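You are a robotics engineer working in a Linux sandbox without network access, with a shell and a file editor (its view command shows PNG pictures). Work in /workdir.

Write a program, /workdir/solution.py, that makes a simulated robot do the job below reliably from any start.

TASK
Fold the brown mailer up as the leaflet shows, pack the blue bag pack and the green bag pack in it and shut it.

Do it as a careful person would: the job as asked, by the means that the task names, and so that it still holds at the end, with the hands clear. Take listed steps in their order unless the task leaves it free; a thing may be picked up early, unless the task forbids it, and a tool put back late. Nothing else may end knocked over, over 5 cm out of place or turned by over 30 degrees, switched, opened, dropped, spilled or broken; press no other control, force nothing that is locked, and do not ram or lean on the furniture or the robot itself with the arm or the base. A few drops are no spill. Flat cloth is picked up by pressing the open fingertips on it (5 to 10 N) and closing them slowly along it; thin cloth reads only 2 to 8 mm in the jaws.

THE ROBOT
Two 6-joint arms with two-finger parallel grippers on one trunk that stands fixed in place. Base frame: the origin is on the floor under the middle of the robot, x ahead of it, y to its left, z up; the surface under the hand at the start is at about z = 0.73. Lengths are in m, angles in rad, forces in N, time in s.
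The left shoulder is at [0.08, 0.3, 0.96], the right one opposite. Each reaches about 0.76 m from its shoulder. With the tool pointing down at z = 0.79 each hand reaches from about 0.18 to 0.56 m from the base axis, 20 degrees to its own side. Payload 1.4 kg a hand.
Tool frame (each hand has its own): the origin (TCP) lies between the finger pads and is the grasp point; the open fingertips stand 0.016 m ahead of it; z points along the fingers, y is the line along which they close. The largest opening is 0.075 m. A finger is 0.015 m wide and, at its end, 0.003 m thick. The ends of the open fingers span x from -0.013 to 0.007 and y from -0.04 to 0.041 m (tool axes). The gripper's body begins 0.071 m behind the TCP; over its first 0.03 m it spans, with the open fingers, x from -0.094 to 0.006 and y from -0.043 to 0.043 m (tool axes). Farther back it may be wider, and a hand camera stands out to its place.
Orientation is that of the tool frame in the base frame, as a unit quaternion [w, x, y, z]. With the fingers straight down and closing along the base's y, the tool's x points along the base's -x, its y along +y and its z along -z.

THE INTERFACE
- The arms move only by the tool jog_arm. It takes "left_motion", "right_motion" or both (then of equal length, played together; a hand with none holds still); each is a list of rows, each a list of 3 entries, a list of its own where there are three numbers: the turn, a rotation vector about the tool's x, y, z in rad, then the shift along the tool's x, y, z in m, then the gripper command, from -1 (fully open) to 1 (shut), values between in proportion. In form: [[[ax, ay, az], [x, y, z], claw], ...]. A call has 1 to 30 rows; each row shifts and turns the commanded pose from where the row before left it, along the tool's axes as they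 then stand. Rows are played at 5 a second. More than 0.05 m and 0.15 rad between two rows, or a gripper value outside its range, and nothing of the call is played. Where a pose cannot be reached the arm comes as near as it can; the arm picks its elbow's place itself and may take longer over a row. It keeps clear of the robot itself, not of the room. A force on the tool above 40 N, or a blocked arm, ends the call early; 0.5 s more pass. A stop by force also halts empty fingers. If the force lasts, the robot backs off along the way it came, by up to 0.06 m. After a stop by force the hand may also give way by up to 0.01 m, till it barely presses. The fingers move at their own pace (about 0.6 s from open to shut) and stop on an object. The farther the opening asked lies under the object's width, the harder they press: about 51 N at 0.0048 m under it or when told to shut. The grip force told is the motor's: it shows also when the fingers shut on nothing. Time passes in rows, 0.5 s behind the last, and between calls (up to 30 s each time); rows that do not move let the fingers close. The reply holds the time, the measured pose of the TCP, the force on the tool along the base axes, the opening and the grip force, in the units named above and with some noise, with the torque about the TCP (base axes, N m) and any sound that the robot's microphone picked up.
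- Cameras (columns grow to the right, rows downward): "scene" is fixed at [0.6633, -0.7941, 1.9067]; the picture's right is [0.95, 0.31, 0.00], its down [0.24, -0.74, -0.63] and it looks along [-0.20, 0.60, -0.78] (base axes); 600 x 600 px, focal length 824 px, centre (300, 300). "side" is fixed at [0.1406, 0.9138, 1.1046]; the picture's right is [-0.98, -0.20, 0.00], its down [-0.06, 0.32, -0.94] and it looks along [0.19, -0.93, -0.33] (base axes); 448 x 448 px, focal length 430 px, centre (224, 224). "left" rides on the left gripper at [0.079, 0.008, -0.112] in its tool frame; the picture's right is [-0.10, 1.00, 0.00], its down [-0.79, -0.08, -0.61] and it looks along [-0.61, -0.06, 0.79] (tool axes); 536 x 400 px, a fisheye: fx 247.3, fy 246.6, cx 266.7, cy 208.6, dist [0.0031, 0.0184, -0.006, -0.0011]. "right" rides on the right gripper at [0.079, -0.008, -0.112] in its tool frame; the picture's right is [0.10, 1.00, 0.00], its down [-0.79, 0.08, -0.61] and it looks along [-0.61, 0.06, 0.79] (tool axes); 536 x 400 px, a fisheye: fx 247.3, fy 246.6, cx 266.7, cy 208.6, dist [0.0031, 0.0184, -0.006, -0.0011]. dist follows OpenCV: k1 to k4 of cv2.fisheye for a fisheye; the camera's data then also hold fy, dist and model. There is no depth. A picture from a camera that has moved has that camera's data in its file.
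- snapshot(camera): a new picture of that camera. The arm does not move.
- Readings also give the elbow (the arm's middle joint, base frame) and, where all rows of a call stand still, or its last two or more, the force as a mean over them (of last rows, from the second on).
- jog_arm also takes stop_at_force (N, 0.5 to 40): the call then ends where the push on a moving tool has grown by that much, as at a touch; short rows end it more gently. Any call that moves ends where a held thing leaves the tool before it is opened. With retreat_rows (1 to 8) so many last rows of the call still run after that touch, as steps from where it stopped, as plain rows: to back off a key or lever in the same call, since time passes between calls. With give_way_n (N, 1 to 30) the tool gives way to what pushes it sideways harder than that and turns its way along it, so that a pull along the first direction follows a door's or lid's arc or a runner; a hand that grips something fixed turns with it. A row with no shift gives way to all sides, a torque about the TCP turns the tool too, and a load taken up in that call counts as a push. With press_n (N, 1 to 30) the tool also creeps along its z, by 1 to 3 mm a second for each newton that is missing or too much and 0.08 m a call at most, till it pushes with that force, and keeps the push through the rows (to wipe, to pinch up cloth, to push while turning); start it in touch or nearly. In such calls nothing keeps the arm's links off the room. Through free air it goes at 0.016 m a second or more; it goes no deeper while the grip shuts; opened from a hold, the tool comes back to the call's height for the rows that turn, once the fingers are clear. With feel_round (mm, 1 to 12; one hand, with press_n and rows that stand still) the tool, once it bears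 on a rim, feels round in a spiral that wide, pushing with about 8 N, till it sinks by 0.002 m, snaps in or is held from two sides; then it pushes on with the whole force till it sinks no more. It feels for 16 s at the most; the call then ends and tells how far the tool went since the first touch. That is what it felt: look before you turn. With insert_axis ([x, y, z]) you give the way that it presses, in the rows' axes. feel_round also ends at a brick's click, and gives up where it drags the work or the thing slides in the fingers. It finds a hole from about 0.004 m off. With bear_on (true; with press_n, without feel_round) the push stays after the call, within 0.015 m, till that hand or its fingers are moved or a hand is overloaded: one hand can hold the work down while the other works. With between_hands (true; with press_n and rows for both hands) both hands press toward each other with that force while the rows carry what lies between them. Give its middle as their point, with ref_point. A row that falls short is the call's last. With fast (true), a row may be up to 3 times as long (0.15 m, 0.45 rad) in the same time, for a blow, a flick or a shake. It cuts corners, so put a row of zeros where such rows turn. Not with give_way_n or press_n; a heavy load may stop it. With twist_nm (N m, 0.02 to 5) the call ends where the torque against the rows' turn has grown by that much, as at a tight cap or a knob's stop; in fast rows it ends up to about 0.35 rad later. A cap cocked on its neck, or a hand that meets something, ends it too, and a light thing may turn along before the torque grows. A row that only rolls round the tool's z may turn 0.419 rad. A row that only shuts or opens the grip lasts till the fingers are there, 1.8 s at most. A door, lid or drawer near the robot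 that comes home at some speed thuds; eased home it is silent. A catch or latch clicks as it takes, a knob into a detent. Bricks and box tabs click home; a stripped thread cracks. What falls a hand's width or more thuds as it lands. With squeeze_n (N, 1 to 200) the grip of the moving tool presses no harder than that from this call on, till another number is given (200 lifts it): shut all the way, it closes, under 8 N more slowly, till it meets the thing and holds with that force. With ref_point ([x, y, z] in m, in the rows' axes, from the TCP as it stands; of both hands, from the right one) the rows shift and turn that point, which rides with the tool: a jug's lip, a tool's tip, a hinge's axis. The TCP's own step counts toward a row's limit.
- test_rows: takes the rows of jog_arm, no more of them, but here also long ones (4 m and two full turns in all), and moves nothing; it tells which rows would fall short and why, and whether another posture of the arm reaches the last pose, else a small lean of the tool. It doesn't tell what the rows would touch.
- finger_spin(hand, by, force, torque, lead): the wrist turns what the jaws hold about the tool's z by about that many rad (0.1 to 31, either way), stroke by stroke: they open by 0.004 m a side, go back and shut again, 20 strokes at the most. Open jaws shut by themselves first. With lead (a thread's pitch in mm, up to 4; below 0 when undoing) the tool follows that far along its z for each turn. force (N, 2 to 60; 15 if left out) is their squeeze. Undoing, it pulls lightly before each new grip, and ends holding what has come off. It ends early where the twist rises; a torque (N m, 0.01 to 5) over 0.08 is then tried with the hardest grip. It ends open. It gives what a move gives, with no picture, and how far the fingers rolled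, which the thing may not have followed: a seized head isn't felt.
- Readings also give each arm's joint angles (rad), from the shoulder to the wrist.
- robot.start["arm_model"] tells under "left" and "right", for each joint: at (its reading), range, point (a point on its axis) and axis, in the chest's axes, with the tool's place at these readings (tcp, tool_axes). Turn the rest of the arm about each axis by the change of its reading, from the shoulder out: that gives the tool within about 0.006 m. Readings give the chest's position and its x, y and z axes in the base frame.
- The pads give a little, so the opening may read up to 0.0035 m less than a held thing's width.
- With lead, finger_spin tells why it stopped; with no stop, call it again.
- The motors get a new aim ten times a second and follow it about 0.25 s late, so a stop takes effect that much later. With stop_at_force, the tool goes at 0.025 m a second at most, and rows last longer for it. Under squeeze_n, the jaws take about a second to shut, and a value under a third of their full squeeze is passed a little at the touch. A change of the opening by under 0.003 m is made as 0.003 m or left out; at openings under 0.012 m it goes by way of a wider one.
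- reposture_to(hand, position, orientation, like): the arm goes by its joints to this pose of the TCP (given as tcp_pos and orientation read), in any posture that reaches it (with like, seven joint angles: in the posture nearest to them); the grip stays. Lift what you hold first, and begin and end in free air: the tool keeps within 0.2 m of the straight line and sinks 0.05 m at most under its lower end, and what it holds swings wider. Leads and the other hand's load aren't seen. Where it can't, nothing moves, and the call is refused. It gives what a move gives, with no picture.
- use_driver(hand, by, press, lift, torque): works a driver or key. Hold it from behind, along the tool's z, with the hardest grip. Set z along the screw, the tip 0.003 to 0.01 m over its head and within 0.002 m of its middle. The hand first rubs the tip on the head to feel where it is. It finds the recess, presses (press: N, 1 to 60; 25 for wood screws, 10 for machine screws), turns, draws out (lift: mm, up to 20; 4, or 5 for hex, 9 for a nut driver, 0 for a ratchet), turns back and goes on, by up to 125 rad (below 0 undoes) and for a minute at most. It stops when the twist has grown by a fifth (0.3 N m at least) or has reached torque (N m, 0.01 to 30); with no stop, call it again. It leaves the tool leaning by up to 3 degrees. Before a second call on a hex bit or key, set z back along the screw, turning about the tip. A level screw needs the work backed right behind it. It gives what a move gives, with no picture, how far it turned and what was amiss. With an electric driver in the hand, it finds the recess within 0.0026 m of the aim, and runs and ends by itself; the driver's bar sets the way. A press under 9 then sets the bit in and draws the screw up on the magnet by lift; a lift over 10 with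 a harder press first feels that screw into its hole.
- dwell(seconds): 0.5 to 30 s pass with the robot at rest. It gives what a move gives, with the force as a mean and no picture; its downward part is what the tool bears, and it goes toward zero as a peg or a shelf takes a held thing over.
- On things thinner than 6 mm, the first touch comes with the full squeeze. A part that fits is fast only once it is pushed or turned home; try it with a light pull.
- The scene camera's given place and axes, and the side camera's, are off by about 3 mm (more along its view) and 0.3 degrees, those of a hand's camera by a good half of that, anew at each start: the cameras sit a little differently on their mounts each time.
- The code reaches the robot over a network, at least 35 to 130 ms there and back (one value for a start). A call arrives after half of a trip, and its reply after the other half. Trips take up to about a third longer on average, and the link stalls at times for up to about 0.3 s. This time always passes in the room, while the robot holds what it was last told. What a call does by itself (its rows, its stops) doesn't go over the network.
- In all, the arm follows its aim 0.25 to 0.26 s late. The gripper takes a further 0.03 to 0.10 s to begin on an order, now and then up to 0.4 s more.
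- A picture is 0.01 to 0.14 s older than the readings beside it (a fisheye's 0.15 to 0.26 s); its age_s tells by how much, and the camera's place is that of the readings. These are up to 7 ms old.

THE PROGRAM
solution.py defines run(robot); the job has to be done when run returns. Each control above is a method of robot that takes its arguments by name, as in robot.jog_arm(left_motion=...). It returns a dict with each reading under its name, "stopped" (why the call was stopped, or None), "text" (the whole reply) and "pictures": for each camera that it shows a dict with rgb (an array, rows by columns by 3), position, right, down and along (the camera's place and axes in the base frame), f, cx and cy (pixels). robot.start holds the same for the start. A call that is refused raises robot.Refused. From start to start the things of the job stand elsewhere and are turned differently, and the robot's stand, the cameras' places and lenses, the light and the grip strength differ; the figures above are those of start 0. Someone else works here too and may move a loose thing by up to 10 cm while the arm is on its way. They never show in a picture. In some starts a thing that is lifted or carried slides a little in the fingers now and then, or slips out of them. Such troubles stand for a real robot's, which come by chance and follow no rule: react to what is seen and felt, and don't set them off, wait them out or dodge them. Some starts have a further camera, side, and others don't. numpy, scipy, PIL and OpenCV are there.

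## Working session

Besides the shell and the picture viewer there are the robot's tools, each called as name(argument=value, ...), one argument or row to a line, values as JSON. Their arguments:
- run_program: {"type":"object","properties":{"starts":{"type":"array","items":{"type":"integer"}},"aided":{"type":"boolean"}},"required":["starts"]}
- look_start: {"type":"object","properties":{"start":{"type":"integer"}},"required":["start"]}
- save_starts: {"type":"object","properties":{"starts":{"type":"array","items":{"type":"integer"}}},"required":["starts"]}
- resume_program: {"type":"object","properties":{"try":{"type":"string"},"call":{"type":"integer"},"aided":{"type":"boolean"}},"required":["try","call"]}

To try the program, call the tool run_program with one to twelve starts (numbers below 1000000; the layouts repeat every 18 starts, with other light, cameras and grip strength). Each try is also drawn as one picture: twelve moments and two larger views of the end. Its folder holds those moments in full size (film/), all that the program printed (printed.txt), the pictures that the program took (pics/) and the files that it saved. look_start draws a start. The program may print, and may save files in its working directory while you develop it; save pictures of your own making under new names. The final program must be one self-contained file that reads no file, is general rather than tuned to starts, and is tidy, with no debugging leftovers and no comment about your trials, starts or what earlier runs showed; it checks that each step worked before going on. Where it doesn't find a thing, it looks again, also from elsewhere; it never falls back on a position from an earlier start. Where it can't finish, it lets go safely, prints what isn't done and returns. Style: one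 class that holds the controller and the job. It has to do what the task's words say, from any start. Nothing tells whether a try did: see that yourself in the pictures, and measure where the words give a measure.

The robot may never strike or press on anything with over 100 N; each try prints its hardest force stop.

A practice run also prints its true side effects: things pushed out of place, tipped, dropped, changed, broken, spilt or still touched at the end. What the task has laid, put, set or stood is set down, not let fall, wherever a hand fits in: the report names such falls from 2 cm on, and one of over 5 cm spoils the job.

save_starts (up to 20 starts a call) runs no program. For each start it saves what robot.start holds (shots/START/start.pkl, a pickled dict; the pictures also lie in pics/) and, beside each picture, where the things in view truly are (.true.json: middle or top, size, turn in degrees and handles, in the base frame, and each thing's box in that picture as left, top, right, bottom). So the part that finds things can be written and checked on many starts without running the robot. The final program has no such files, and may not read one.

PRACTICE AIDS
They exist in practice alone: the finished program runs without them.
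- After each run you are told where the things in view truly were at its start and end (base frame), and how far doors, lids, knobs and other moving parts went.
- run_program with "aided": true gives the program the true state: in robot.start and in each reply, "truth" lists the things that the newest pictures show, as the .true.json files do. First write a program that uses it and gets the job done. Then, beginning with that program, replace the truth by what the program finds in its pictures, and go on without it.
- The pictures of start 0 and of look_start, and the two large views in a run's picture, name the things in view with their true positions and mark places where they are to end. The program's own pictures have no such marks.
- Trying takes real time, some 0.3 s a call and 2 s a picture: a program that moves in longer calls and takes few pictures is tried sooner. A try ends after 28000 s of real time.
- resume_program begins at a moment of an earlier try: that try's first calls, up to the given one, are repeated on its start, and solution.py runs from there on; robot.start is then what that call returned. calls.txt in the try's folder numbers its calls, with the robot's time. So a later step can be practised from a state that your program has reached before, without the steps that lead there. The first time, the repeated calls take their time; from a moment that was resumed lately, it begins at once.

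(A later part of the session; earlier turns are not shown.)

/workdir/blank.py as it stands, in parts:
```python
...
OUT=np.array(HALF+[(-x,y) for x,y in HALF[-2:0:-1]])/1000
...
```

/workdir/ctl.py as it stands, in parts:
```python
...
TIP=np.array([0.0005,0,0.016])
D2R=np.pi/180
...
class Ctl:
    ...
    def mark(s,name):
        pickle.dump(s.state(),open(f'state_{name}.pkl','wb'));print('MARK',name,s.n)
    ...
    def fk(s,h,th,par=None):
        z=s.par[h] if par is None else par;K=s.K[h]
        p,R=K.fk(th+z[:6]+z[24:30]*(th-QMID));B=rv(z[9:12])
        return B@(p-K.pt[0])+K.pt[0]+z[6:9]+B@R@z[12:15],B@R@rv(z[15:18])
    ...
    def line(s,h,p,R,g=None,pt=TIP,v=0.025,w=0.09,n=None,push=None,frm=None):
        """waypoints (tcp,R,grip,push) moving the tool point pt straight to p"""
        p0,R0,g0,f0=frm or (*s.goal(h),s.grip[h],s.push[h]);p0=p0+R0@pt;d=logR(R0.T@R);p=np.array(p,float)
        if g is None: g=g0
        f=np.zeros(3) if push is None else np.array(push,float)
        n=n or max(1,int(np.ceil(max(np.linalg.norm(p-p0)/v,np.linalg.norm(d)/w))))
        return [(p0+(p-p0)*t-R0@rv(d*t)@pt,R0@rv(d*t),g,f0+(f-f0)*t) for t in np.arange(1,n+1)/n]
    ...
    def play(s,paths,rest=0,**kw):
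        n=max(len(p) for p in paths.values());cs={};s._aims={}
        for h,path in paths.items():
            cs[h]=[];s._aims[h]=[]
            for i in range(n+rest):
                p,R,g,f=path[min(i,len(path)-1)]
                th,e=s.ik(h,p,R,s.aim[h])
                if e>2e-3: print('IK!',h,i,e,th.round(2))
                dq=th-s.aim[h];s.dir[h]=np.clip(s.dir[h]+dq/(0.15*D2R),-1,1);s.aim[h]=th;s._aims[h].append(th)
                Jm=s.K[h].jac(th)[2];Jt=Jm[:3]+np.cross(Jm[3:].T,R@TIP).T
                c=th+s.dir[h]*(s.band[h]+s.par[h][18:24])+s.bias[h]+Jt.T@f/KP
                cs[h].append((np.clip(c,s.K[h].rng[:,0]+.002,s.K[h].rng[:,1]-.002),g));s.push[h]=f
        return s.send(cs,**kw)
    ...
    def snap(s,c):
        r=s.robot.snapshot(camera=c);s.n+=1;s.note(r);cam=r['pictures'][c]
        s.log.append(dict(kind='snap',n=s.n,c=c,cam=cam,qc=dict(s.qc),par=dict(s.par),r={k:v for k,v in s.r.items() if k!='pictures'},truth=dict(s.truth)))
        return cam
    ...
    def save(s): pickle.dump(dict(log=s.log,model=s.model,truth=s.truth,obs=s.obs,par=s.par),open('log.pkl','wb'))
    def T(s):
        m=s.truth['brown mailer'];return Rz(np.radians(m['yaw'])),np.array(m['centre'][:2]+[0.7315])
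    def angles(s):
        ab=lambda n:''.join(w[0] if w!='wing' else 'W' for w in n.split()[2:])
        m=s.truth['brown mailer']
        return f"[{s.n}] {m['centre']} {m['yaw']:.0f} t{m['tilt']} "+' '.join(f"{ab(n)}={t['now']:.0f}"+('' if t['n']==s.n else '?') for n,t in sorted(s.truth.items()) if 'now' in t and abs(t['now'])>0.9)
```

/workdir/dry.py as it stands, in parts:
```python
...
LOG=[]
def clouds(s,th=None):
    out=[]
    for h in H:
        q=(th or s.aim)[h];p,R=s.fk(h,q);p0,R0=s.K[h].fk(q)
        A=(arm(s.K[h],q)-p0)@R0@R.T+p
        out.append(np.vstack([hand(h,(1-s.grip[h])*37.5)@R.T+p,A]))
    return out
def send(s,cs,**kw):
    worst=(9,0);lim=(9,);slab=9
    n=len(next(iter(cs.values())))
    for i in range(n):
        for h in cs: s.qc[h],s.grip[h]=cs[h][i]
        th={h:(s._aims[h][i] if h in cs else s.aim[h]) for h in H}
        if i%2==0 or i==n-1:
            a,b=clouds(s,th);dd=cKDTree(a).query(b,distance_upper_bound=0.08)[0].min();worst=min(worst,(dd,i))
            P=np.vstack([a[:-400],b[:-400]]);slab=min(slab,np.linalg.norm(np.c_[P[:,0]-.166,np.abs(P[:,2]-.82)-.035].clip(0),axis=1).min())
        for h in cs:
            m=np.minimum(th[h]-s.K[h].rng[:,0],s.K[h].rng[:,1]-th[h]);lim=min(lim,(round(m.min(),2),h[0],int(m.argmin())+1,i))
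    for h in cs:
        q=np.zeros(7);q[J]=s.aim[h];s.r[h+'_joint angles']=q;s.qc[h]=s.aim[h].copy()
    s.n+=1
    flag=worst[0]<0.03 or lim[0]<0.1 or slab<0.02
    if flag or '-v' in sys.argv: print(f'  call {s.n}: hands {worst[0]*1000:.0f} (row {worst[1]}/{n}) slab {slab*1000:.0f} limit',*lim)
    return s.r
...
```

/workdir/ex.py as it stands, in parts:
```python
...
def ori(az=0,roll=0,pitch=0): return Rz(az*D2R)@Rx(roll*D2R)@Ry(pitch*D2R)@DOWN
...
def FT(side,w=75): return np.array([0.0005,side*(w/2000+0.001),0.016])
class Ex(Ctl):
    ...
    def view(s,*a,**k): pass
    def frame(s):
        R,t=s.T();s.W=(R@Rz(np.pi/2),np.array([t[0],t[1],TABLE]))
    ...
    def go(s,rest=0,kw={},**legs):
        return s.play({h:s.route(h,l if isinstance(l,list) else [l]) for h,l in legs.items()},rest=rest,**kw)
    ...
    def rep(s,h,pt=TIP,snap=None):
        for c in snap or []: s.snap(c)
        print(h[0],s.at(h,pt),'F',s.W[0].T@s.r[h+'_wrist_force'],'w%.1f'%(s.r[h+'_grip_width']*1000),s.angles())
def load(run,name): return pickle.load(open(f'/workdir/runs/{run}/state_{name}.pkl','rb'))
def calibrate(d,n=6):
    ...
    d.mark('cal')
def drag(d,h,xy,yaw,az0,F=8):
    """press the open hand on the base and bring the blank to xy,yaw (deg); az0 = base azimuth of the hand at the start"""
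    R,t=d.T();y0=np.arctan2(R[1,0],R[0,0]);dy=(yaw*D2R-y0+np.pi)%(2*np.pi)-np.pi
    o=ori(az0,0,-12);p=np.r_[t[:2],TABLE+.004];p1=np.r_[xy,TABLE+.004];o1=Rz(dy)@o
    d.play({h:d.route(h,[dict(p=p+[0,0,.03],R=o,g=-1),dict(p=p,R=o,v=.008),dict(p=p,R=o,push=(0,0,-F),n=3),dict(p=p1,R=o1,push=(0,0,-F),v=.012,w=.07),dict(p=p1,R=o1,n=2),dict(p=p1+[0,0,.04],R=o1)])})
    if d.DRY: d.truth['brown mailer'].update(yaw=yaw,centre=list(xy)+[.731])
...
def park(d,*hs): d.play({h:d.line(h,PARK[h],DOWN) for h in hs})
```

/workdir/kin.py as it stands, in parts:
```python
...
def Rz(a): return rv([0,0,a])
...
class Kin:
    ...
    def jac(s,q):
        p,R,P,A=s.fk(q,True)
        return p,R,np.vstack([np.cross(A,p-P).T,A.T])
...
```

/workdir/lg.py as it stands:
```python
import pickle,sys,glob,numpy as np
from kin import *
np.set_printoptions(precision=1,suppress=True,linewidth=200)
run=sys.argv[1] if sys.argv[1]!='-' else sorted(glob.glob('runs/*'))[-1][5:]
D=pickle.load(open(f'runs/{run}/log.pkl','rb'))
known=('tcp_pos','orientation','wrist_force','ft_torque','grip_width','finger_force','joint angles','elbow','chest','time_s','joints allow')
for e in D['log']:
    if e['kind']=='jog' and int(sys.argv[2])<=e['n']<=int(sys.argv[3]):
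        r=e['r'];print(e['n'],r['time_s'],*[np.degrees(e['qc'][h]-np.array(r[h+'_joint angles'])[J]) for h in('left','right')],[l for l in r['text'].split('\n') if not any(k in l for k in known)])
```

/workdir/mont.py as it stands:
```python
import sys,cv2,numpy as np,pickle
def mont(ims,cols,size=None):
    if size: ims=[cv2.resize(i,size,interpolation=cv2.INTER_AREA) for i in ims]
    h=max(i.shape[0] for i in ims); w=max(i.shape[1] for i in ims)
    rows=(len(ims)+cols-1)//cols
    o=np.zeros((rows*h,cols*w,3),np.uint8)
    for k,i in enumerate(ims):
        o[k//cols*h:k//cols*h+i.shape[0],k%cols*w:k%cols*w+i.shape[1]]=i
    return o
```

resume_program(
  try="012_start14",
  call=27,
  aided=true,
)

```text
start 14: the program ran to its end; ended at 93 s after 16 calls; force stops 0; side effects: order box is still touched; picture: runs/016_start14/film.png
truly, at the start (base frame, m): brown mailer middle [0.445, -0.003, 0.731], turned -71.0 degrees; blue bag pack middle [0.562, 0.377, 0.738], turned 42.0 degrees; brown mailer inside top [0.449, -0.002, 0.733], turned -71.0 degrees; green bag pack middle [0.608, -0.293, 0.738], turned 153.0 degrees; brown mailer left inner wall middle [0.383, 0.175, 0.731], turned to 0.0 degrees (shut 90.0, open 0.0); brown mailer right inner wall middle [0.507, -0.18, 0.731], turned to 0.0 degrees (shut 90.0, open 0.0); brown mailer right front ear middle [0.405, -0.137, 0.731], turned to -0.0 degrees (shut 90.0, open 0.0)
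truly, at the end (base frame, m): brown mailer middle [0.44, -0.023, 0.731], turned -68.0 degrees; blue bag pack middle [0.562, 0.377, 0.738], turned 42.0 degrees; brown mailer inside top [0.443, -0.022, 0.733], turned -68.0 degrees; green bag pack middle [0.608, -0.293, 0.738], turned 153.0 degrees; brown mailer left outer wall middle [0.393, 0.091, 0.732], turned to 0.0 degrees (shut 90.0, open 0.0); brown mailer front wall middle [0.362, -0.054, 0.732], turned to 0.3 degrees (shut 90.0, open 0.0); brown mailer back wall middle [0.517, 0.008, 0.732], turned to 0.0 degrees (shut 90.0, open 0.0); brown mailer left back ear middle [0.473, 0.113, 0.732], turned to 0.0 degrees (shut 90.0, open 0.0); brown mailer left wall top middle [0.381, 0.121, 0.732], turned to 0.0 degrees (shut 90.0, open 0.0); brown mailer left front ear middle [0.321, 0.051, 0.732], turned to 0.0 degrees (shut 90.0, open 0.0); brown mailer left inner wall middle [0.369, 0.151, 0.732], turned to 0.0 degrees (shut 90.0, open 0.0); brown mailer right front ear middle [0.406, -0.159, 0.732], turned to 0.0 degrees (shut 90.0, open 0.0); brown mailer left lid wing middle [0.555, 0.135, 0.732], turned to 0.0 degrees (shut 90.0, open 0.0); brown mailer lid middle [0.593, 0.039, 0.732], turned to -0.0 degrees (shut 90.0, open 0.0); brown mailer right outer wall middle [0.486, -0.137, 0.732], turned to 0.0 degrees (shut 90.0, open 0.0); brown mailer right back ear middle [0.558, -0.098, 0.732], turned to 0.0 degrees (shut 90.0, open 0.0)
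truly, parts that move: brown mailer left inner wall turns from 90 (shut) to 0 (open) degrees: 0 at the start, 0 to 0 on the way, 0 at the end; brown mailer right inner wall turns from 90 (shut) to 0 (open) degrees: 0 at the start, 0 to 0 on the way, -0 at the end; brown mailer right front ear turns from 90 (shut) to 0 (open) degrees: -0 at the start, -0 to -0 on the way, 0 at the end; brown mailer left wall top turns from 90 (shut) to 0 (open) degrees: 0 at the start, 0 to 0 on the way, 0 at the end; brown mailer left outer wall turns from 90 (shut) to 0 (open) degrees: -0 at the start, -0 to -0 on the way, 0 at the end; brown mailer left front ear turns from 90 (shut) to 0 (open) degrees: -0 at the start, -0 to -0 on the way, 0 at the end; brown mailer right wall top turns from 90 (shut) to 0 (open) degrees: 0 at the start, 0 to 0 on the way, -0 at the end; brown mailer left back ear turns from 90 (shut) to 0 (open) degrees: 0 at the start, 0 to 0 on the way, 0 at the end
MARK d 32
[32] [0.436, -0.024, 0.732] -69 t0 
IK! left 14 0.027710943524951376 [ 0.4  1.4  0.4  1.6  1.  -0.7]
IK! left 15 0.02606049410038502 [ 0.5  1.4  0.4  1.5  0.9 -0.7]
IK! left 0 0.014624634249649406 [ 0.5  1.5  0.2  1.6  0.9 -0.7]
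IK! left 1 0.01119999968192253 [ 0.5  1.4  0.4  1.5  0.9 -0.7]
IK! left 2 0.017833699759648713 [ 0.5  1.4  0.4  1.5  0.9 -0.7]
IK! left 3 0.02378232491809437 [ 0.5  1.5  0.4  1.5  0.9 -0.7]
IK! left 4 0.029789713958369768 [ 0.5  1.5  0.4  1.5  0.9 -0.7]
IK! left 5 0.029760119250759057 [ 0.5  1.5  0.4  1.5  0.9 -0.7]
IK! left 6 0.029730267865920274 [ 0.5  1.5  0.4  1.5  0.9 -0.7]
IK! left 7 0.02970016464863939 [ 0.5  1.5  0.4  1.5  0.9 -0.7]
IK! left 8 0.02966981390771922 [ 0.5  1.5  0.5  1.5  0.9 -0.7]
l [ 4.8 47.2  7. ] F [-1.   2.1 11.2] w0.0 [34] [0.436, -0.024, 0.731] -69 t0 
r [-128.4   28.8    3.4] F [-2.  -1.6  8.9] w75.0 [35] [0.436, -0.024, 0.731] -69 t0 
r [-109.3   27.9    3.3] F [-10.4  -1.2   5. ] w75.0 [36] [0.437, -0.024, 0.731] -69 t0 
r [-108.6   27.5    9.7] F [-5.4  0.6 -4.2] w75.0 [37] [0.438, -0.023, 0.731] -68 t0 fw=6
r [-66.   31.   38.5] F [ 0.1  0.1 -2.8] w75.0 [38] [0.44, -0.023, 0.731] -68 t0 
r [-74.9  28.   38.5] F [-0.1 -0.1 -2.5] w75.0 [39] [0.44, -0.023, 0.731] -68 t0 
r [-81.4  25.1  45. ] F [-1.   0.2 -1.9] w75.0 [40] [0.44, -0.023, 0.731] -68 t0 
MARK a 43
```

```bash
cd /workdir
python - <<'E'
s=open('/workdir/ctl.py').read()
s=s.replace("f=np.zeros(3) if push is None else np.array(push,float)","f=np.zeros(6) if push is None else np.r_[push,np.cross(R@pt,push)];f0=np.r_[f0,0,0,0][:6]")
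s=s.replace("Jm=s.K[h].jac(th)[2];Jt=Jm[:3]+np.cross(Jm[3:].T,R@TIP).T","Jt=s.K[h].jac(th)[2]")
open('/workdir/ctl.py','w').write(s)
s=open('/workdir/ex.py').read()
i=s.index('def drag(');j=s.index('PARK=')
s=s[:i]+'''from blank import OUT
def inner_points(m=0.016):
    g=np.stack(np.meshgrid(np.arange(-.21,.211,.01),np.arange(-.11,.27,.01)),-1).reshape(-1,2)
    return np.array([p for p in g if cv2.pointPolygonTest((OUT*1000).astype(np.float32),tuple(p*1000),True)>m*1000])
INNER=inner_points()
def drag(d,xy,yaw,F=8):
    R,t=d.T();y0=np.arctan2(R[1,0],R[0,0]);dy=(yaw*D2R-y0+np.pi)%(2*np.pi)-np.pi;t1=np.r_[xy,t[2]]
    at=lambda p,u:np.c_[p,np.zeros(len(p))]@Rz(y0+dy*u).T+t+(t1-t)*u+[0,0,.003]
    legs=[{},{},{}]
    for h,sg in(('left',1),('right',-1)):
        mid=at(INNER,.5);p=INNER[[np.argmin(np.hypot(1.5*(mid[:,0]-.4),mid[:,1]-sg*.17-(t[1]+t1[1])/2))]]
        o=ori(-sg*25,0,-30);P=[at(p,u)[0] for u in np.linspace(0,1,13)]
        V=[(b-a)/np.linalg.norm(b-a)*F*.45+[0,0,-F] for a,b in zip(P,P[1:])]
        legs[0][h]=[dict(p=P[0]+[0,0,.03],R=o,g=1)]
        legs[1][h]=[dict(p=P[0],R=o,n=4),dict(p=P[0],R=o,push=(0,0,-F),n=3)]+[dict(p=a,R=o,push=v,n=1) for a,v in zip(P[1:],V)]+[dict(p=P[-1],R=o,push=(0,0,-F),n=2),dict(p=P[-1],R=o,n=2),dict(p=P[-1]+[0,0,.03],R=o,n=2)]
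    d.go(**legs[0]);d.go(**legs[1])
    if d.DRY: d.truth['brown mailer'].update(yaw=yaw,centre=list(xy)+[.731])
'''+s[j:]
open('/workdir/ex.py','w').write(s)
E
cat > solution.py <<'E'
import sys; sys.path.insert(0,'/workdir')
from ex import *
def run(robot):
    d=Ex(robot,load('012_start14','cal'));d.snap('scene')
    drag(d,(0.41,-0.01),-36);print(d.angles());drag(d,(0.39,-0.02),0);print(d.angles());park(d,'left','right');d.snap('scene');d.frame();d.mark('d');L=d.leg;print(d.angles())
    f=FT(-1);oh=(-90,-35,-15);o=(-90,6,-2);h='right';Y=30
    d.go(left=[L((25,Y,40),oh,0)],right=[L((-125,Y,60),o,75,f)])
    d.go(left=[L((25,Y,4),oh,v=.008),L((25,Y,4),oh,push=(0,0,-20),n=4)]);d.frame();d.rep('left');d.view()
    d.go(right=[L((-122,Y,25),o,75,f),L((-122,Y,1),o,75,f,v=.008),L((-122,Y,1),o,75,f,push=(0,0,-1),n=1)],rest=1);d.rep(h,f)
    d.go(right=L((-112,Y,1),o,75,f,push=(12,0,-.5),n=5),left=L((25,Y,4),oh,push=(-6,0,-20),n=5));d.rep(h,f)
    P=lambda a,F:L((-54-59*np.cos(a*D2R),Y,1+59*np.sin(a*D2R)),o,75,f,push=(F*np.cos(a*D2R),0,1.5-F*np.sin(a*D2R)),n=1)
    for a in (10,20,30,40):
        d.go(right=[P(a-5,12),P(a,12)]);d.rep(h,f)
    d.snap('right');d.snap('side');d.snap('scene')
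    d.mark('a');d.save()
E
python dry.py
```

```text
[29] [0.41, -0.01, 0.731] -36 t0 
[31] [0.39, -0.02, 0.731] 0 t0 
[32] [0.39, -0.02, 0.731] 0 t0 
  view  l table 2 {'base': -1.4}
  view  r table 60 {}
```

resume_program(
  try="012_start14",
  call=27,
  aided=true,
)

```text
start 14: the program ran to its end; ended at 79 s after 5 calls; force stops 0; side effects: order box front is still touched; picture: runs/017_start14/film.png
truly, at the start (base frame, m): brown mailer middle [0.445, -0.003, 0.731], turned -71.0 degrees; blue bag pack middle [0.562, 0.377, 0.738], turned 42.0 degrees; brown mailer inside top [0.449, -0.002, 0.733], turned -71.0 degrees; green bag pack middle [0.608, -0.293, 0.738], turned 153.0 degrees; brown mailer left inner wall middle [0.383, 0.175, 0.731], turned to 0.0 degrees (shut 90.0, open 0.0); brown mailer right inner wall middle [0.507, -0.18, 0.731], turned to 0.0 degrees (shut 90.0, open 0.0); brown mailer right front ear middle [0.405, -0.137, 0.731], turned to -0.0 degrees (shut 90.0, open 0.0)
truly, at the end (base frame, m): brown mailer middle [0.439, -0.004, 0.732], turned -30.0 degrees; blue bag pack middle [0.562, 0.377, 0.738], turned 42.0 degrees; brown mailer inside top [0.441, 0.0, 0.733], turned -30.0 degrees; green bag pack middle [0.608, -0.293, 0.738], turned 153.0 degrees; brown mailer front wall middle [0.397, -0.076, 0.731], turned to -0.0 degrees (shut 90.0, open 0.0); brown mailer left back ear middle [0.38, 0.124, 0.732], turned to 0.1 degrees (shut 90.0, open 0.0); brown mailer right front ear middle [0.497, -0.131, 0.732], turned to 0.0 degrees (shut 90.0, open 0.0); brown mailer left wall top middle [0.303, 0.074, 0.732], turned to 0.1 degrees (shut 90.0, open 0.0); brown mailer left inner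 wall middle [0.275, 0.089, 0.732], turned to 0.0 degrees (shut 90.0, open 0.0); brown mailer left outer wall middle [0.332, 0.057, 0.732], turned to 0.0 degrees (shut 90.0, open 0.0); brown mailer left lid wing middle [0.431, 0.192, 0.732], turned to 0.0 degrees (shut 90.0, open 0.0); brown mailer right outer wall middle [0.546, -0.064, 0.732], turned to 0.0 degrees (shut 90.0, open 0.0); brown mailer left front ear middle [0.299, -0.019, 0.732], turned to 0.0 degrees (shut 90.0, open 0.0); brown mailer right wall top middle [0.574, -0.081, 0.732], turned to 0.0 degrees (shut 90.0, open 0.0); brown mailer back wall middle [0.48, 0.069, 0.732], turned to -0.0 degrees (shut 90.0, open 0.0); brown mailer right inner wall middle [0.602, -0.097, 0.732], turned to -0.0 degrees (shut 90.0, open 0.0)
truly, parts that move: brown mailer left inner wall turns from 90 (shut) to 0 (open) degrees: 0 at the start, 0 to 0 on the way, 0 at the end; brown mailer right inner wall turns from 90 (shut) to 0 (open) degrees: 0 at the start, 0 to 0 on the way, -0 at the end; brown mailer right front ear turns from 90 (shut) to 0 (open) degrees: -0 at the start, -0 to -0 on the way, 0 at the end; brown mailer left wall top turns from 90 (shut) to 0 (open) degrees: 0 at the start, 0 to 0.1 on the way, 0.1 at the end; brown mailer left outer wall turns from 90 (shut) to 0 (open) degrees: -0 at the start, -0 to -0 on the way, 0 at the end; brown mailer left front ear turns from 90 (shut) to 0 (open) degrees: -0 at the start, -0 to -0 on the way, 0 at the end; brown mailer right wall top turns from 90 (shut) to 0 (open) degrees: 0 at the start, 0 to 0 on the way, 0 at the end; brown mailer left back ear turns from 90 (shut) to 0 (open) degrees: 0 at the start, 0 to 0.1 on the way, 0.1 at the end
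[30] [0.428, 0.001, 0.732] -42 t0 
STOPPED 32 None [('left hand out of reach, approached as far as the arm can', "row 18 (row 18: the arm would meet the robot's body; short by 0.006 m and 0.0 rad)")]
```

```bash
cd /workdir && python - <<'E'
s=open('/workdir/dry.py').read()
s=s.replace('''def clouds(s,th=None):
    out=[]
    for h in H:
        q=(th or s.aim)[h];p,R=s.fk(h,q);p0,R0=s.K[h].fk(q)''','''def clouds(s,th=None,nominal=False):
    out=[]
    for h in H:
        q=(th or s.aim)[h];p0,R0=s.K[h].fk(q);p,R=(p0,R0) if nominal else s.fk(h,q)''')
s=s.replace('''            a,b=clouds(s,th);dd=cKDTree(a).query(b,distance_upper_bound=0.08)[0].min();worst=min(worst,(dd,i))
            P=np.vstack([a[:-400],b[:-400]]);slab=min(slab,np.linalg.norm(np.c_[P[:,0]-.166,np.abs(P[:,2]-.82)-.035].clip(0),axis=1).min())''','''            for a,b in (clouds(s,th),clouds(s,s.qc,True)):
                dd=cKDTree(a).query(b,distance_upper_bound=0.08)[0].min();worst=min(worst,(dd,i))
                P=np.vstack([a[:-550],b[:-550]]);slab=min(slab,np.linalg.norm(np.c_[P[:,0]-.166,np.abs(P[:,2]-.82)-.035].clip(0),axis=1).min())''')
s=s.replace("q[J]=s.aim[h];s.r[h+'_joint angles']=q;s.qc[h]=s.aim[h].copy()","q[J]=s.aim[h];s.r[h+'_joint angles']=q")
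open('/workdir/dry.py','w').write(s)
E
python dry.py; sed -i 's/o=ori(-sg\*25,0,-30)/o=ori(-sg*65,0,-25)/' ex.py; echo; python dry.py
```

```text
  call 29: hands 9000 (row 0/25) slab 19 limit 0.69 l 3 18
[29] [0.41, -0.01, 0.731] -36 t0 
  call 31: hands 9000 (row 0/25) slab 4 limit 0.58 l 3 18
[31] [0.39, -0.02, 0.731] 0 t0 
[32] [0.39, -0.02, 0.731] 0 t0 
  view  l table 2 {'base': -1.4}
  view  r table 60 {}
  call 36: hands 26 (row 4/5) slab 27 limit 0.93 l 3 0
  call 37: hands 24 (row 1/2) slab 32 limit 0.96 r 4 1
  call 38: hands 24 (row 0/2) slab 32 limit 0.92 r 4 1
  call 39: hands 24 (row 0/2) slab 32 limit 0.89 r 4 1
  call 40: hands 25 (row 0/2) slab 32 limit 0.86 r 4 1

[29] [0.41, -0.01, 0.731] -36 t0 
[31] [0.39, -0.02, 0.731] 0 t0 
[32] [0.39, -0.02, 0.731] 0 t0 
  view  l table 2 {'base': -1.4}
  view  r table 60 {}
  call 36: hands 26 (row 4/5) slab 27 limit 0.93 l 3 0
  call 37: hands 24 (row 1/2) slab 32 limit 0.96 r 4 1
  call 38: hands 24 (row 0/2) slab 32 limit 0.92 r 4 1
  call 39: hands 24 (row 0/2) slab 32 limit 0.89 r 4 1
  call 40: hands 25 (row 0/2) slab 32 limit 0.86 r 4 1
```

```bash
cd /workdir && sed -i 's/oh=(-90,-35,-15)/oh=(-90,-42,-15)/; s/L((25,Y,/L((30,Y,/g' solution.py && python dry.py
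```

```text
[29] [0.41, -0.01, 0.731] -36 t0 
[31] [0.39, -0.02, 0.731] 0 t0 
[32] [0.39, -0.02, 0.731] 0 t0 
  view  l table 1 {'base': -1.5}
  view  r table 60 {}
```

resume_program(
  try="012_start14",
  call=27,
  aided=true,
)

```text
start 14: the program ran to its end; ended at 95 s after 12 calls; force stops 0; side effects: order box is still touched; picture: runs/018_start14/film.png
truly, at the start (base frame, m): brown mailer middle [0.445, -0.003, 0.731], turned -71.0 degrees; blue bag pack middle [0.562, 0.377, 0.738], turned 42.0 degrees; brown mailer inside top [0.449, -0.002, 0.733], turned -71.0 degrees; green bag pack middle [0.608, -0.293, 0.738], turned 153.0 degrees; brown mailer left inner wall middle [0.383, 0.175, 0.731], turned to 0.0 degrees (shut 90.0, open 0.0); brown mailer right inner wall middle [0.507, -0.18, 0.731], turned to 0.0 degrees (shut 90.0, open 0.0); brown mailer right front ear middle [0.405, -0.137, 0.731], turned to -0.0 degrees (shut 90.0, open 0.0)
truly, at the end (base frame, m): brown mailer middle [0.429, -0.003, 0.732], turned -26.0 degrees; blue bag pack middle [0.562, 0.377, 0.738], turned 42.0 degrees; brown mailer inside top [0.43, 0.0, 0.733], turned -26.0 degrees; green bag pack middle [0.608, -0.293, 0.738], turned 153.0 degrees; brown mailer front wall middle [0.392, -0.078, 0.734], turned to 4.5 degrees (shut 90.0, open 0.0); brown mailer back wall middle [0.465, 0.072, 0.732], turned to 0.0 degrees (shut 90.0, open 0.0); brown mailer left front ear middle [0.29, -0.028, 0.734], turned to 0.1 degrees (shut 90.0, open 0.0); brown mailer left back ear middle [0.362, 0.12, 0.732], turned to 0.1 degrees (shut 90.0, open 0.0); brown mailer left outer wall middle [0.318, 0.05, 0.732], turned to 0.1 degrees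 (shut 90.0, open 0.0); brown mailer left wall top middle [0.288, 0.065, 0.732], turned to 0.1 degrees (shut 90.0, open 0.0); brown mailer lid middle [0.501, 0.146, 0.732], turned to -0.0 degrees (shut 90.0, open 0.0); brown mailer right front ear middle [0.495, -0.127, 0.734], turned to 0.0 degrees (shut 90.0, open 0.0); brown mailer left lid wing middle [0.408, 0.191, 0.732], turned to 0.0 degrees (shut 90.0, open 0.0); brown mailer right back ear middle [0.567, 0.021, 0.732], turned to 0.1 degrees (shut 90.0, open 0.0); brown mailer left inner wall middle [0.259, 0.079, 0.732], turned to 0.0 degrees (shut 90.0, open 0.0); brown mailer right outer wall middle [0.539, -0.057, 0.732], turned to 0.0 degrees (shut 90.0, open 0.0)
truly, parts that move: brown mailer left inner wall turns from 90 (shut) to 0 (open) degrees: 0 at the start, 0 to 0 on the way, 0 at the end; brown mailer right inner wall turns from 90 (shut) to 0 (open) degrees: 0 at the start, 0 to 0 on the way, -0 at the end; brown mailer right front ear turns from 90 (shut) to 0 (open) degrees: -0 at the start, -0 to -0 on the way, 0 at the end; brown mailer left wall top turns from 90 (shut) to 0 (open) degrees: 0 at the start, 0 to 0.1 on the way, 0.1 at the end; brown mailer left outer wall turns from 90 (shut) to 0 (open) degrees: -0 at the start, -0 to 0.1 on the way, 0.1 at the end; brown mailer left front ear turns from 90 (shut) to 0 (open) degrees: -0 at the start, -0 to 0.1 on the way, 0.1 at the end; brown mailer right wall top turns from 90 (shut) to 0 (open) degrees: 0 at the start, 0 to 0 on the way, 0 at the end; brown mailer left back ear turns from 90 (shut) to 0 (open) degrees: 0 at the start, 0 to 0.1 on the way, 0.1 at the end
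[30] [0.427, -0.001, 0.732] -44 t0 
[32] [0.428, -0.004, 0.732] -26 t0 
MARK d 34
[34] [0.428, -0.004, 0.732] -26 t0 
l [28.3 32.5  3.5] F [ 1.7  4.1 24.3] w0.0 [36] [0.428, -0.004, 0.731] -26 t0 
r [-127.5   31.5    3.4] F [-2.  -0.2  8.5] w75.0 [37] [0.428, -0.004, 0.731] -26 t0 
r [-108.2   28.9    3.2] F [-17.8   2.7   3.1] w75.0 [38] [0.428, -0.003, 0.731] -26 t0 
STOPPED 39 stopped in row 2 (right hand): the arm was blocked; the commanded pose is now the measured one []
```

```bash
cd /workdir && python lg.py - 29 39; python - <<'E'
import pickle,numpy as np
from ex import *
D=pickle.load(open('runs/018_start14/log.pkl','rb'))
for e in D['log']:
    if e['kind']=='jog':
        r=e['r'];print(e['n'],[ (np.array(r[h+'_tcp_pos'])*1000,np.array(r[h+'_wrist_force'])) for h in H])
E
```

```text
29 67.0 [ 0.3  1.4 -1.2 -0.9 -1.  -1.6] [ 0.4  1.  -1.2 -1.3 -0.9 -1.4] []
30 72.5 [ 0.  -1.  -0.9  2.3 -0.4 -0. ] [-0.1 -1.1 -0.5  1.4  0.4 -0.5] []
31 74.3 [-0.4  1.7 -1.7  2.5 -1.1 -1.3] [ 0.2 -1.3  0.7 -0.9  0.3  0.6] []
32 80.0 [-0.  -1.1 -0.8  2.3 -0.6 -0.3] [-0.2 -1.  -0.8  1.6  0.5 -0.5] []
33 83.5 [-0.4  1.1 -1.3  1.8  0.9  0.7] [-0.2 -1.1 -1.1  1.6  0.9  0.9] []
35 87.2 [ 0.2  1.6 -1.6 -0.8 -1.8  0.6] [ 0.4  0.9 -1.1 -0.3  0.8  0.9] []
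36 89.6 [ 0.3  6.8  2.2 -1.8 12.9 -3.4] [ 0.4  0.9 -1.  -0.3  0.3  0.5] []
37 92.0 [ 0.4  6.7  2.3 -1.9 13.  -3.5] [ 0.5  2.1  0.5 -1.7  0.4  0.7] []
38 93.6 [ 2.1  6.8  2.5 -1.3  8.6 -2.4] [  1.9   0.2  -4.1 -13.6  -5.3   3.3] []
39 95.0 [ 2.4  6.7  2.9 -1.3  9.4 -2.6] [  1.9  -3.7  -4.1 -12.8  -5.6   3.4] ['stops so far: 1', 'stopped in row 2 (right hand): the arm was blocked; the commanded pose is now the measured one']
29 [(array([465.9, 137.1, 772.6]), array([-5.4,  1.7,  1. ])), (array([ 390. , -142.9,  772.8]), array([-2.8, -1.5,  1.6]))]
30 [(array([361.4, 120.3, 779.8]), array([-0.4, -0.3, -1.7])), (array([ 453.2, -150.7,  783.9]), array([-0.5, -0.2, -1.3]))]
31 [(array([481.5, 160.3, 773.1]), array([-5.9,  0.8,  0.7])), (array([389.6, -99.4, 777.5]), array([ 3.8,  2. , -1.7]))]
32 [(array([328.4, 132.7, 779.4]), array([-0.4, -0.2, -2.5])), (array([ 435.7, -112.4,  784.1]), array([-0.9, -0.3, -0.6]))]
33 [(array([304.9, 357.4, 910.1]), array([-3.5, -0.8, -1.1])), (array([ 306. , -364.6,  915.9]), array([-0.1, -0.2, -2.8]))]
35 [(array([414.8,  46.6, 777.4]), array([-5.2,  1.1,  0.4])), (array([362.9, -73.6, 804.8]), array([-4.4, -3.1,  1.1]))]
36 [(array([414.9,  45. , 741.6]), array([-3. ,  3.3, 24.3])), (array([364.1, -73.7, 804.5]), array([-3.8, -3.4,  1.2]))]
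37 [(array([414.9,  45.1, 741.3]), array([-3.5,  3.1, 23.8])), (array([360.4, -74.9, 749.2]), array([-0.7, -1.9,  8.5]))]
38 [(array([414. ,  44.4, 741.9]), array([-1. ,  8. , 22.9])), (array([371.4, -57.4, 751.6]), array([-10.2, -14.8,   3.1]))]
39 [(array([415.3,  43.5, 744. ]), array([1. , 1.5, 3.2])), (array([370.6, -60.3, 756.2]), array([ 0. , -2.1, -0.4]))]
```

View /workdir/runs/018_start14/film.png

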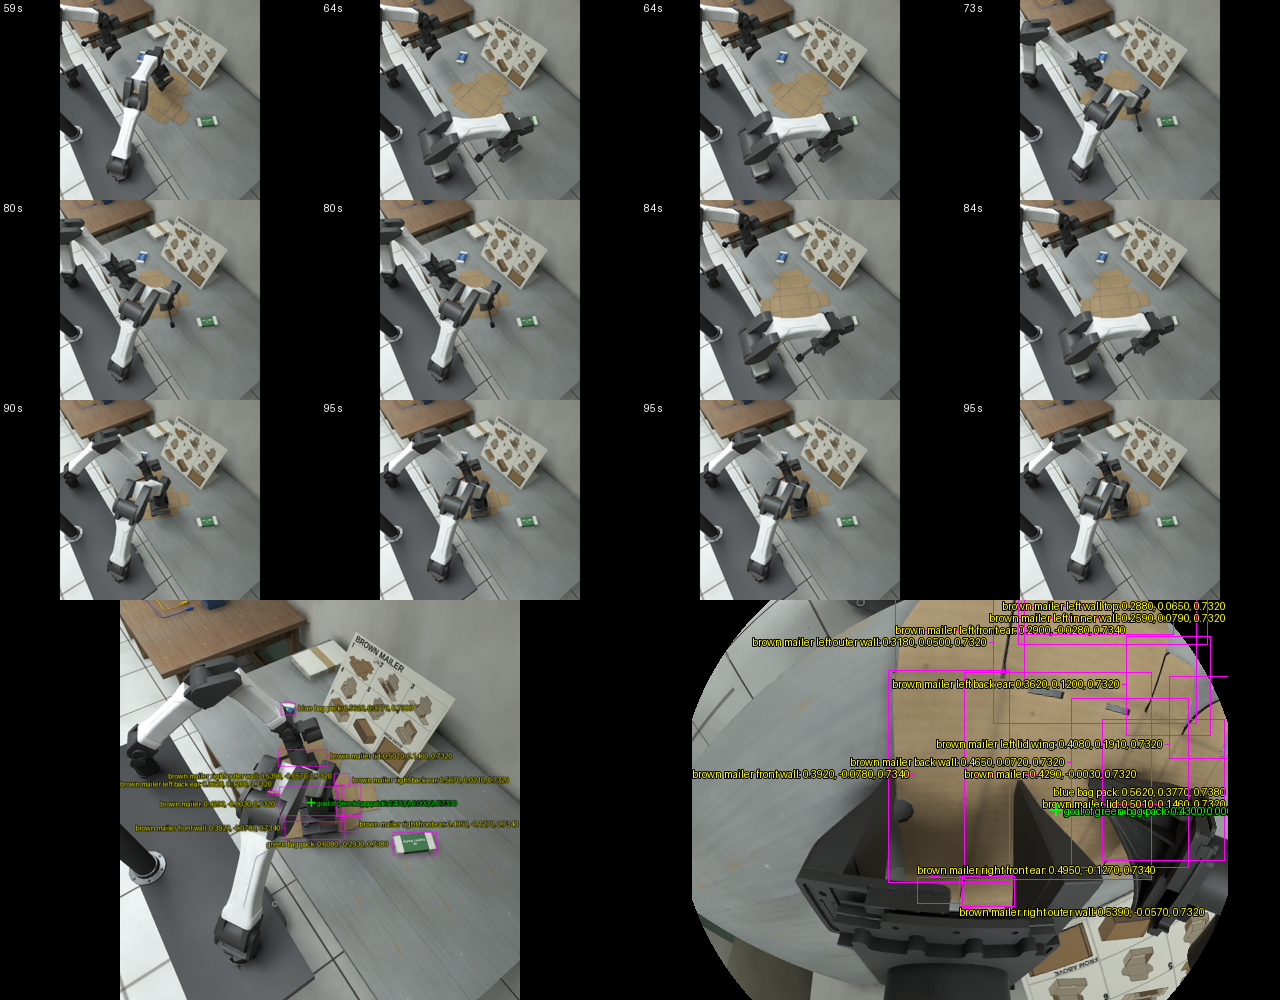

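```bash
cd /workdir
cat > solution.py <<'E'
import sys; sys.path.insert(0,'/workdir')
from ex import *
def run(robot):
    d=Ex(robot,load('018_start14','d'));d.snap('scene');d.frame();L=d.leg
    h='left';Y=30;o=lambda r:(-90,r,-5);A=FT(1,75);B=FT(-1,70)
    d.go(left=[L((-43,Y,40),o(3),75,A)],right=[L((-150,200,110),(-160,0,-55),75)])
    d.go(left=[L((-43,Y,6),o(3),75,A,v=.008),L((-43-20,Y,5),o(3),75,A*[1,.48,1],push=(0,0,-15),n=4)]);d.rep(h,A);d.rep(h,FT(-1));d.view()
    d.go(left=L((-43-20,Y,5),o(3),55,A*[1,.48,1],push=(0,0,-15),n=7),kw=dict(squeeze_n=9));d.rep(h,B,['right'])
    A=FT(1,69)
    for r in (-5,-13,-21,-29,-37):
        d.go(left=L((-46,Y,6),o(r),55,A,push=(0,0,-15),n=2));d.rep(h,B);print(d.r['left_finger_force'],d.at(h,A))
    d.view({'fw':40})
    d.snap('left');d.snap('right');d.mark('a')
    d.go(left=L((-46,Y,6),o(r),75,A,n=3));d.go(left=L((-46,Y,50),o(r),75,A,n=3));d.rep(h,B)
    d.save()
E
python dry.py -v
```

```text
IK! right 13 0.012957102929807535 [0.9 0.3 2.  1.3 2.  2.1]
IK! right 14 0.04414910182246293 [1.  0.3 2.  1.4 2.  2.2]
IK! right 15 0.07283143301715986 [1.  0.4 1.9 1.5 2.  2.2]
IK! right 16 0.09912534376074077 [1.1 0.5 1.8 1.6 2.  2.2]
IK! right 17 0.12335952976751859 [1.1 0.6 1.7 1.6 1.9 2.2]
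IK! right 18 0.14596987689916135 [1.1 0.7 1.6 1.7 1.9 2.2]
IK! right 19 0.16593852096901493 [1.2 0.8 1.5 1.7 1.9 2.2]
IK! right 20 0.18943028334178938 [1.2 0.8 1.4 1.7 1.9 2.2]
  call 35: hands 1 (row 18/21) slab 0 limit -0.13 r 4 18
  call 36: hands 1 (row 6/9) slab 0 limit 0.4 l 4 0
  view  l table 1 {'base': 2.5, 'fw': 5.9}
  view  r table 71 {}
  call 37: hands 2 (row 0/7) slab 0 limit 0.47 l 4 0
  call 38: hands 1 (row 1/2) slab 0 limit 0.54 l 4 0
0.1 [-46.9  30.4   6.6]
  call 39: hands 1 (row 1/2) slab 0 limit 0.64 l 4 0
0.1 [-47.5  30.6   6.6]
  call 40: hands 1 (row 1/2) slab 0 limit 0.73 l 4 0
0.1 [-47.5  30.6   6.6]
  call 41: hands 2 (row 0/2) slab 0 limit 0.8 l 4 0
0.1 [-47.5  30.5   6.7]
  call 42: hands 2 (row 0/2) slab 0 limit 0.86 l 4 0
0.1 [-47.5  30.5   6.7]
  view  l table 9 {'base': 6.1, 'fw': 3.4}
  view  r table 71 {}
  call 43: hands 2 (row 0/3) slab 0 limit 0.89 l 4 0
  call 44: hands 2 (row 0/3) slab 0 limit 0.77 l 4 2
```

View /workdir/v/a.png

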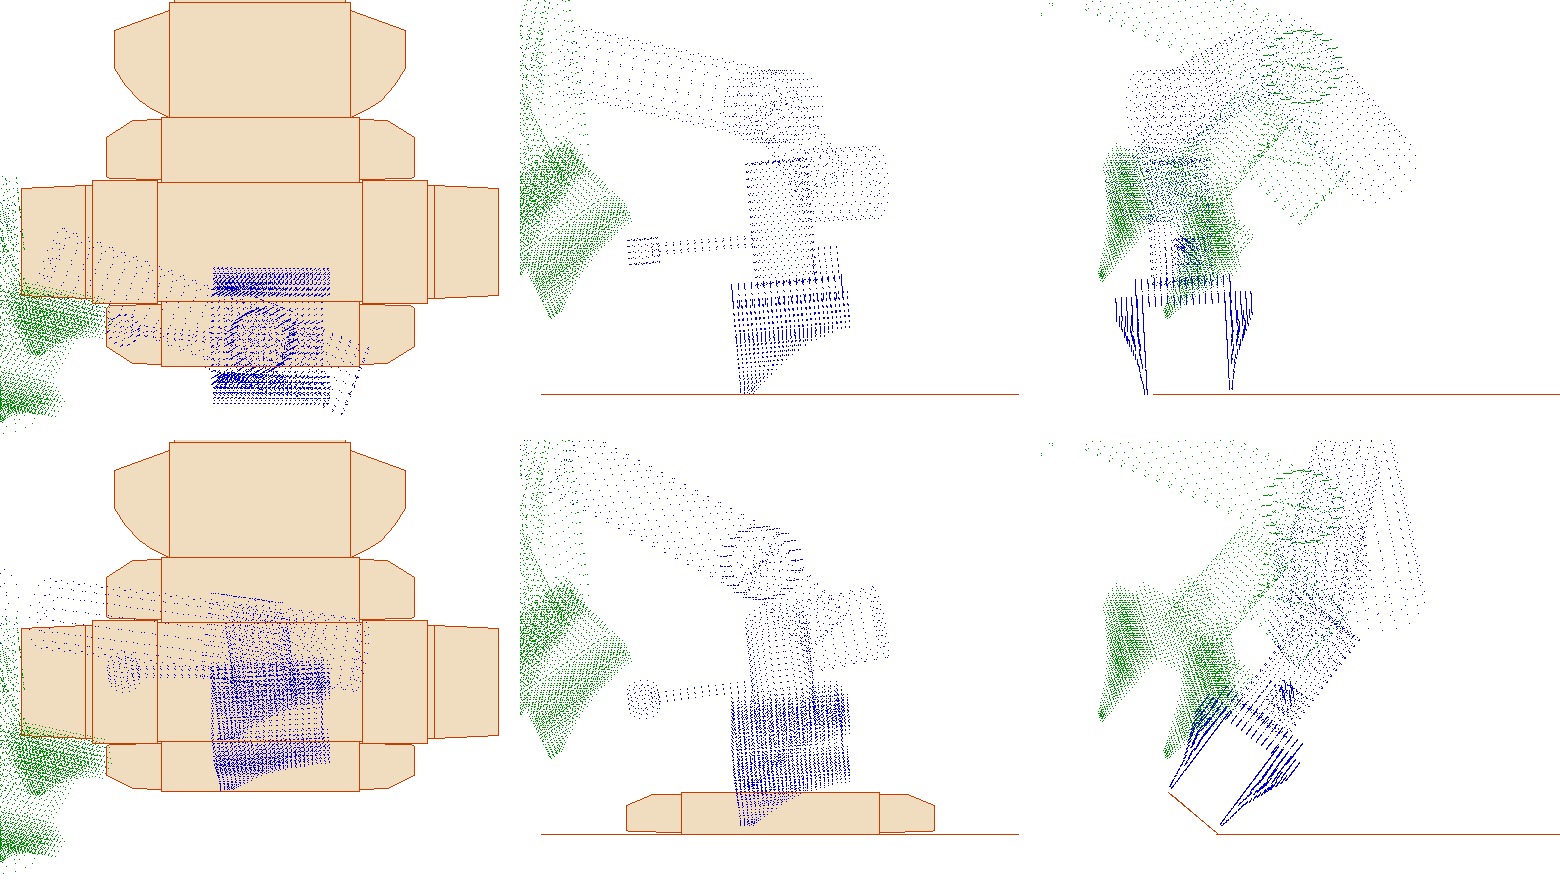

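```bash
cd /workdir && sed -i 's/right=\[L((-150,200,110),(-160,0,-55),75)\]/right=[L((-260,-40,25),(-10,0,-12),75)]/' solution.py && python dry.py | grep -v '^0.1'
```

```text
  call 35: hands 20 (row 18/19) slab 95 limit 0.38 l 4 18
  call 36: hands 19 (row 2/9) slab 95 limit 0.4 l 4 0
  view  l table 1 {'base': 2.5, 'fw': 5.9}
  view  r table 24 {}
  view  l table 9 {'base': 6.1, 'fw': 3.4}
  view  r table 24 {}
```

resume_program(
  try="018_start14",
  call=34,
  aided=true,
)

```text
start 14: the program ran to its end; ended at 106 s after 14 calls; force stops 0; side effects: none; picture: runs/019_start14/film.png
truly, at the start (base frame, m): brown mailer middle [0.445, -0.003, 0.731], turned -71.0 degrees; blue bag pack middle [0.562, 0.377, 0.738], turned 42.0 degrees; brown mailer inside top [0.449, -0.002, 0.733], turned -71.0 degrees; green bag pack middle [0.608, -0.293, 0.738], turned 153.0 degrees; brown mailer left inner wall middle [0.383, 0.175, 0.731], turned to 0.0 degrees (shut 90.0, open 0.0); brown mailer right inner wall middle [0.507, -0.18, 0.731], turned to 0.0 degrees (shut 90.0, open 0.0); brown mailer right front ear middle [0.405, -0.137, 0.731], turned to -0.0 degrees (shut 90.0, open 0.0)
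truly, at the end (base frame, m): brown mailer middle [0.427, -0.006, 0.732], turned -26.0 degrees; blue bag pack middle [0.562, 0.377, 0.738], turned 42.0 degrees; brown mailer inside top [0.429, -0.002, 0.733], turned -26.0 degrees; green bag pack middle [0.608, -0.293, 0.738], turned 153.0 degrees; brown mailer front wall middle [0.391, -0.081, 0.732], turned to 0.5 degrees (shut 90.0, open 0.0); brown mailer left front ear middle [0.289, -0.03, 0.732], turned to 0.1 degrees (shut 90.0, open 0.0); brown mailer left outer wall middle [0.316, 0.048, 0.732], turned to 0.0 degrees (shut 90.0, open 0.0); brown mailer right front ear middle [0.494, -0.129, 0.732], turned to 0.0 degrees (shut 90.0, open 0.0); brown mailer left wall top middle [0.287, 0.062, 0.732], turned to 0.1 degrees (shut 90.0, open 0.0); brown mailer back wall middle [0.463, 0.07, 0.732], turned to -0.0 degrees (shut 90.0, open 0.0); brown mailer right outer wall middle [0.538, -0.059, 0.732], turned to 0.0 degrees (shut 90.0, open 0.0); brown mailer left back ear middle [0.36, 0.118, 0.732], turned to 0.0 degrees (shut 90.0, open 0.0); brown mailer left inner wall middle [0.258, 0.076, 0.732], turned to -0.0 degrees (shut 90.0, open 0.0); brown mailer right wall top middle [0.567, -0.074, 0.732], turned to -0.0 degrees (shut 90.0, open 0.0); brown mailer right back ear middle [0.565, 0.019, 0.732], turned to 0.1 degrees (shut 90.0, open 0.0); brown mailer right inner wall middle [0.596, -0.088, 0.732], turned to -0.0 degrees (shut 90.0, open 0.0)
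truly, parts that move: brown mailer left inner wall turns from 90 (shut) to 0 (open) degrees: 0 at the start, 0 to 0 on the way, -0 at the end; brown mailer right inner wall turns from 90 (shut) to 0 (open) degrees: 0 at the start, 0 to 0 on the way, -0 at the end; brown mailer right front ear turns from 90 (shut) to 0 (open) degrees: -0 at the start, -0 to -0 on the way, 0 at the end; brown mailer left wall top turns from 90 (shut) to 0 (open) degrees: 0 at the start, 0 to 0.1 on the way, 0.1 at the end; brown mailer left outer wall turns from 90 (shut) to 0 (open) degrees: -0 at the start, -0 to -0 on the way, 0 at the end; brown mailer left front ear turns from 90 (shut) to 0 (open) degrees: -0 at the start, -0 to 0.1 on the way, 0.1 at the end; brown mailer right wall top turns from 90 (shut) to 0 (open) degrees: 0 at the start, 0 to 0 on the way, -0 at the end; brown mailer left back ear turns from 90 (shut) to 0 (open) degrees: 0 at the start, 0 to 0 on the way, 0 at the end
l [-44.9  33.    5.5] F [ 3.6  3.6 17.9] w74.5 [37] [0.428, -0.004, 0.732] -26 t0 
l [-121.8   32.     2.6] F [ 3.6  3.6 17.9] w74.5 [37] [0.428, -0.004, 0.732] -26 t0 
l [-120.1   31.6    2.4] F [ 0.1 -0.6 18. ] w61.2 [39] [0.427, -0.007, 0.732] -26 t0 
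l [-118.8   31.6   12.3] F [-1.5 -4.2 12.5] w53.6 [40] [0.427, -0.007, 0.732] -26 t0 
0.0 [-47.7  31.3   4.8]
l [-116.2   31.3   19.7] F [-1.8 -4.7 12.3] w53.6 [41] [0.427, -0.007, 0.732] -26 t0 
0.1 [-46.5  31.    3.5]
l [-113.3   31.    28.2] F [-1.5 -4.1 10.8] w53.4 [42] [0.427, -0.007, 0.732] -26 t0 
0.1 [-46.4  30.7   2.9]
l [-110.4   32.    36. ] F [-1.6 -3.7 10.3] w55.4 [43] [0.427, -0.007, 0.732] -26 t0 
0.0 [-47.9  31.5   1.3]
l [-105.3   32.    41.7] F [-2.3 -2.2 12.3] w55.2 [44] [0.427, -0.007, 0.732] -26 t0 
0.0 [-47.5  31.4  -0.3]
MARK a 46
l [-105.8   26.9   99.6] F [-1.9  0.5 -1.9] w75.0 [48] [0.427, -0.006, 0.732] -26 t0
```

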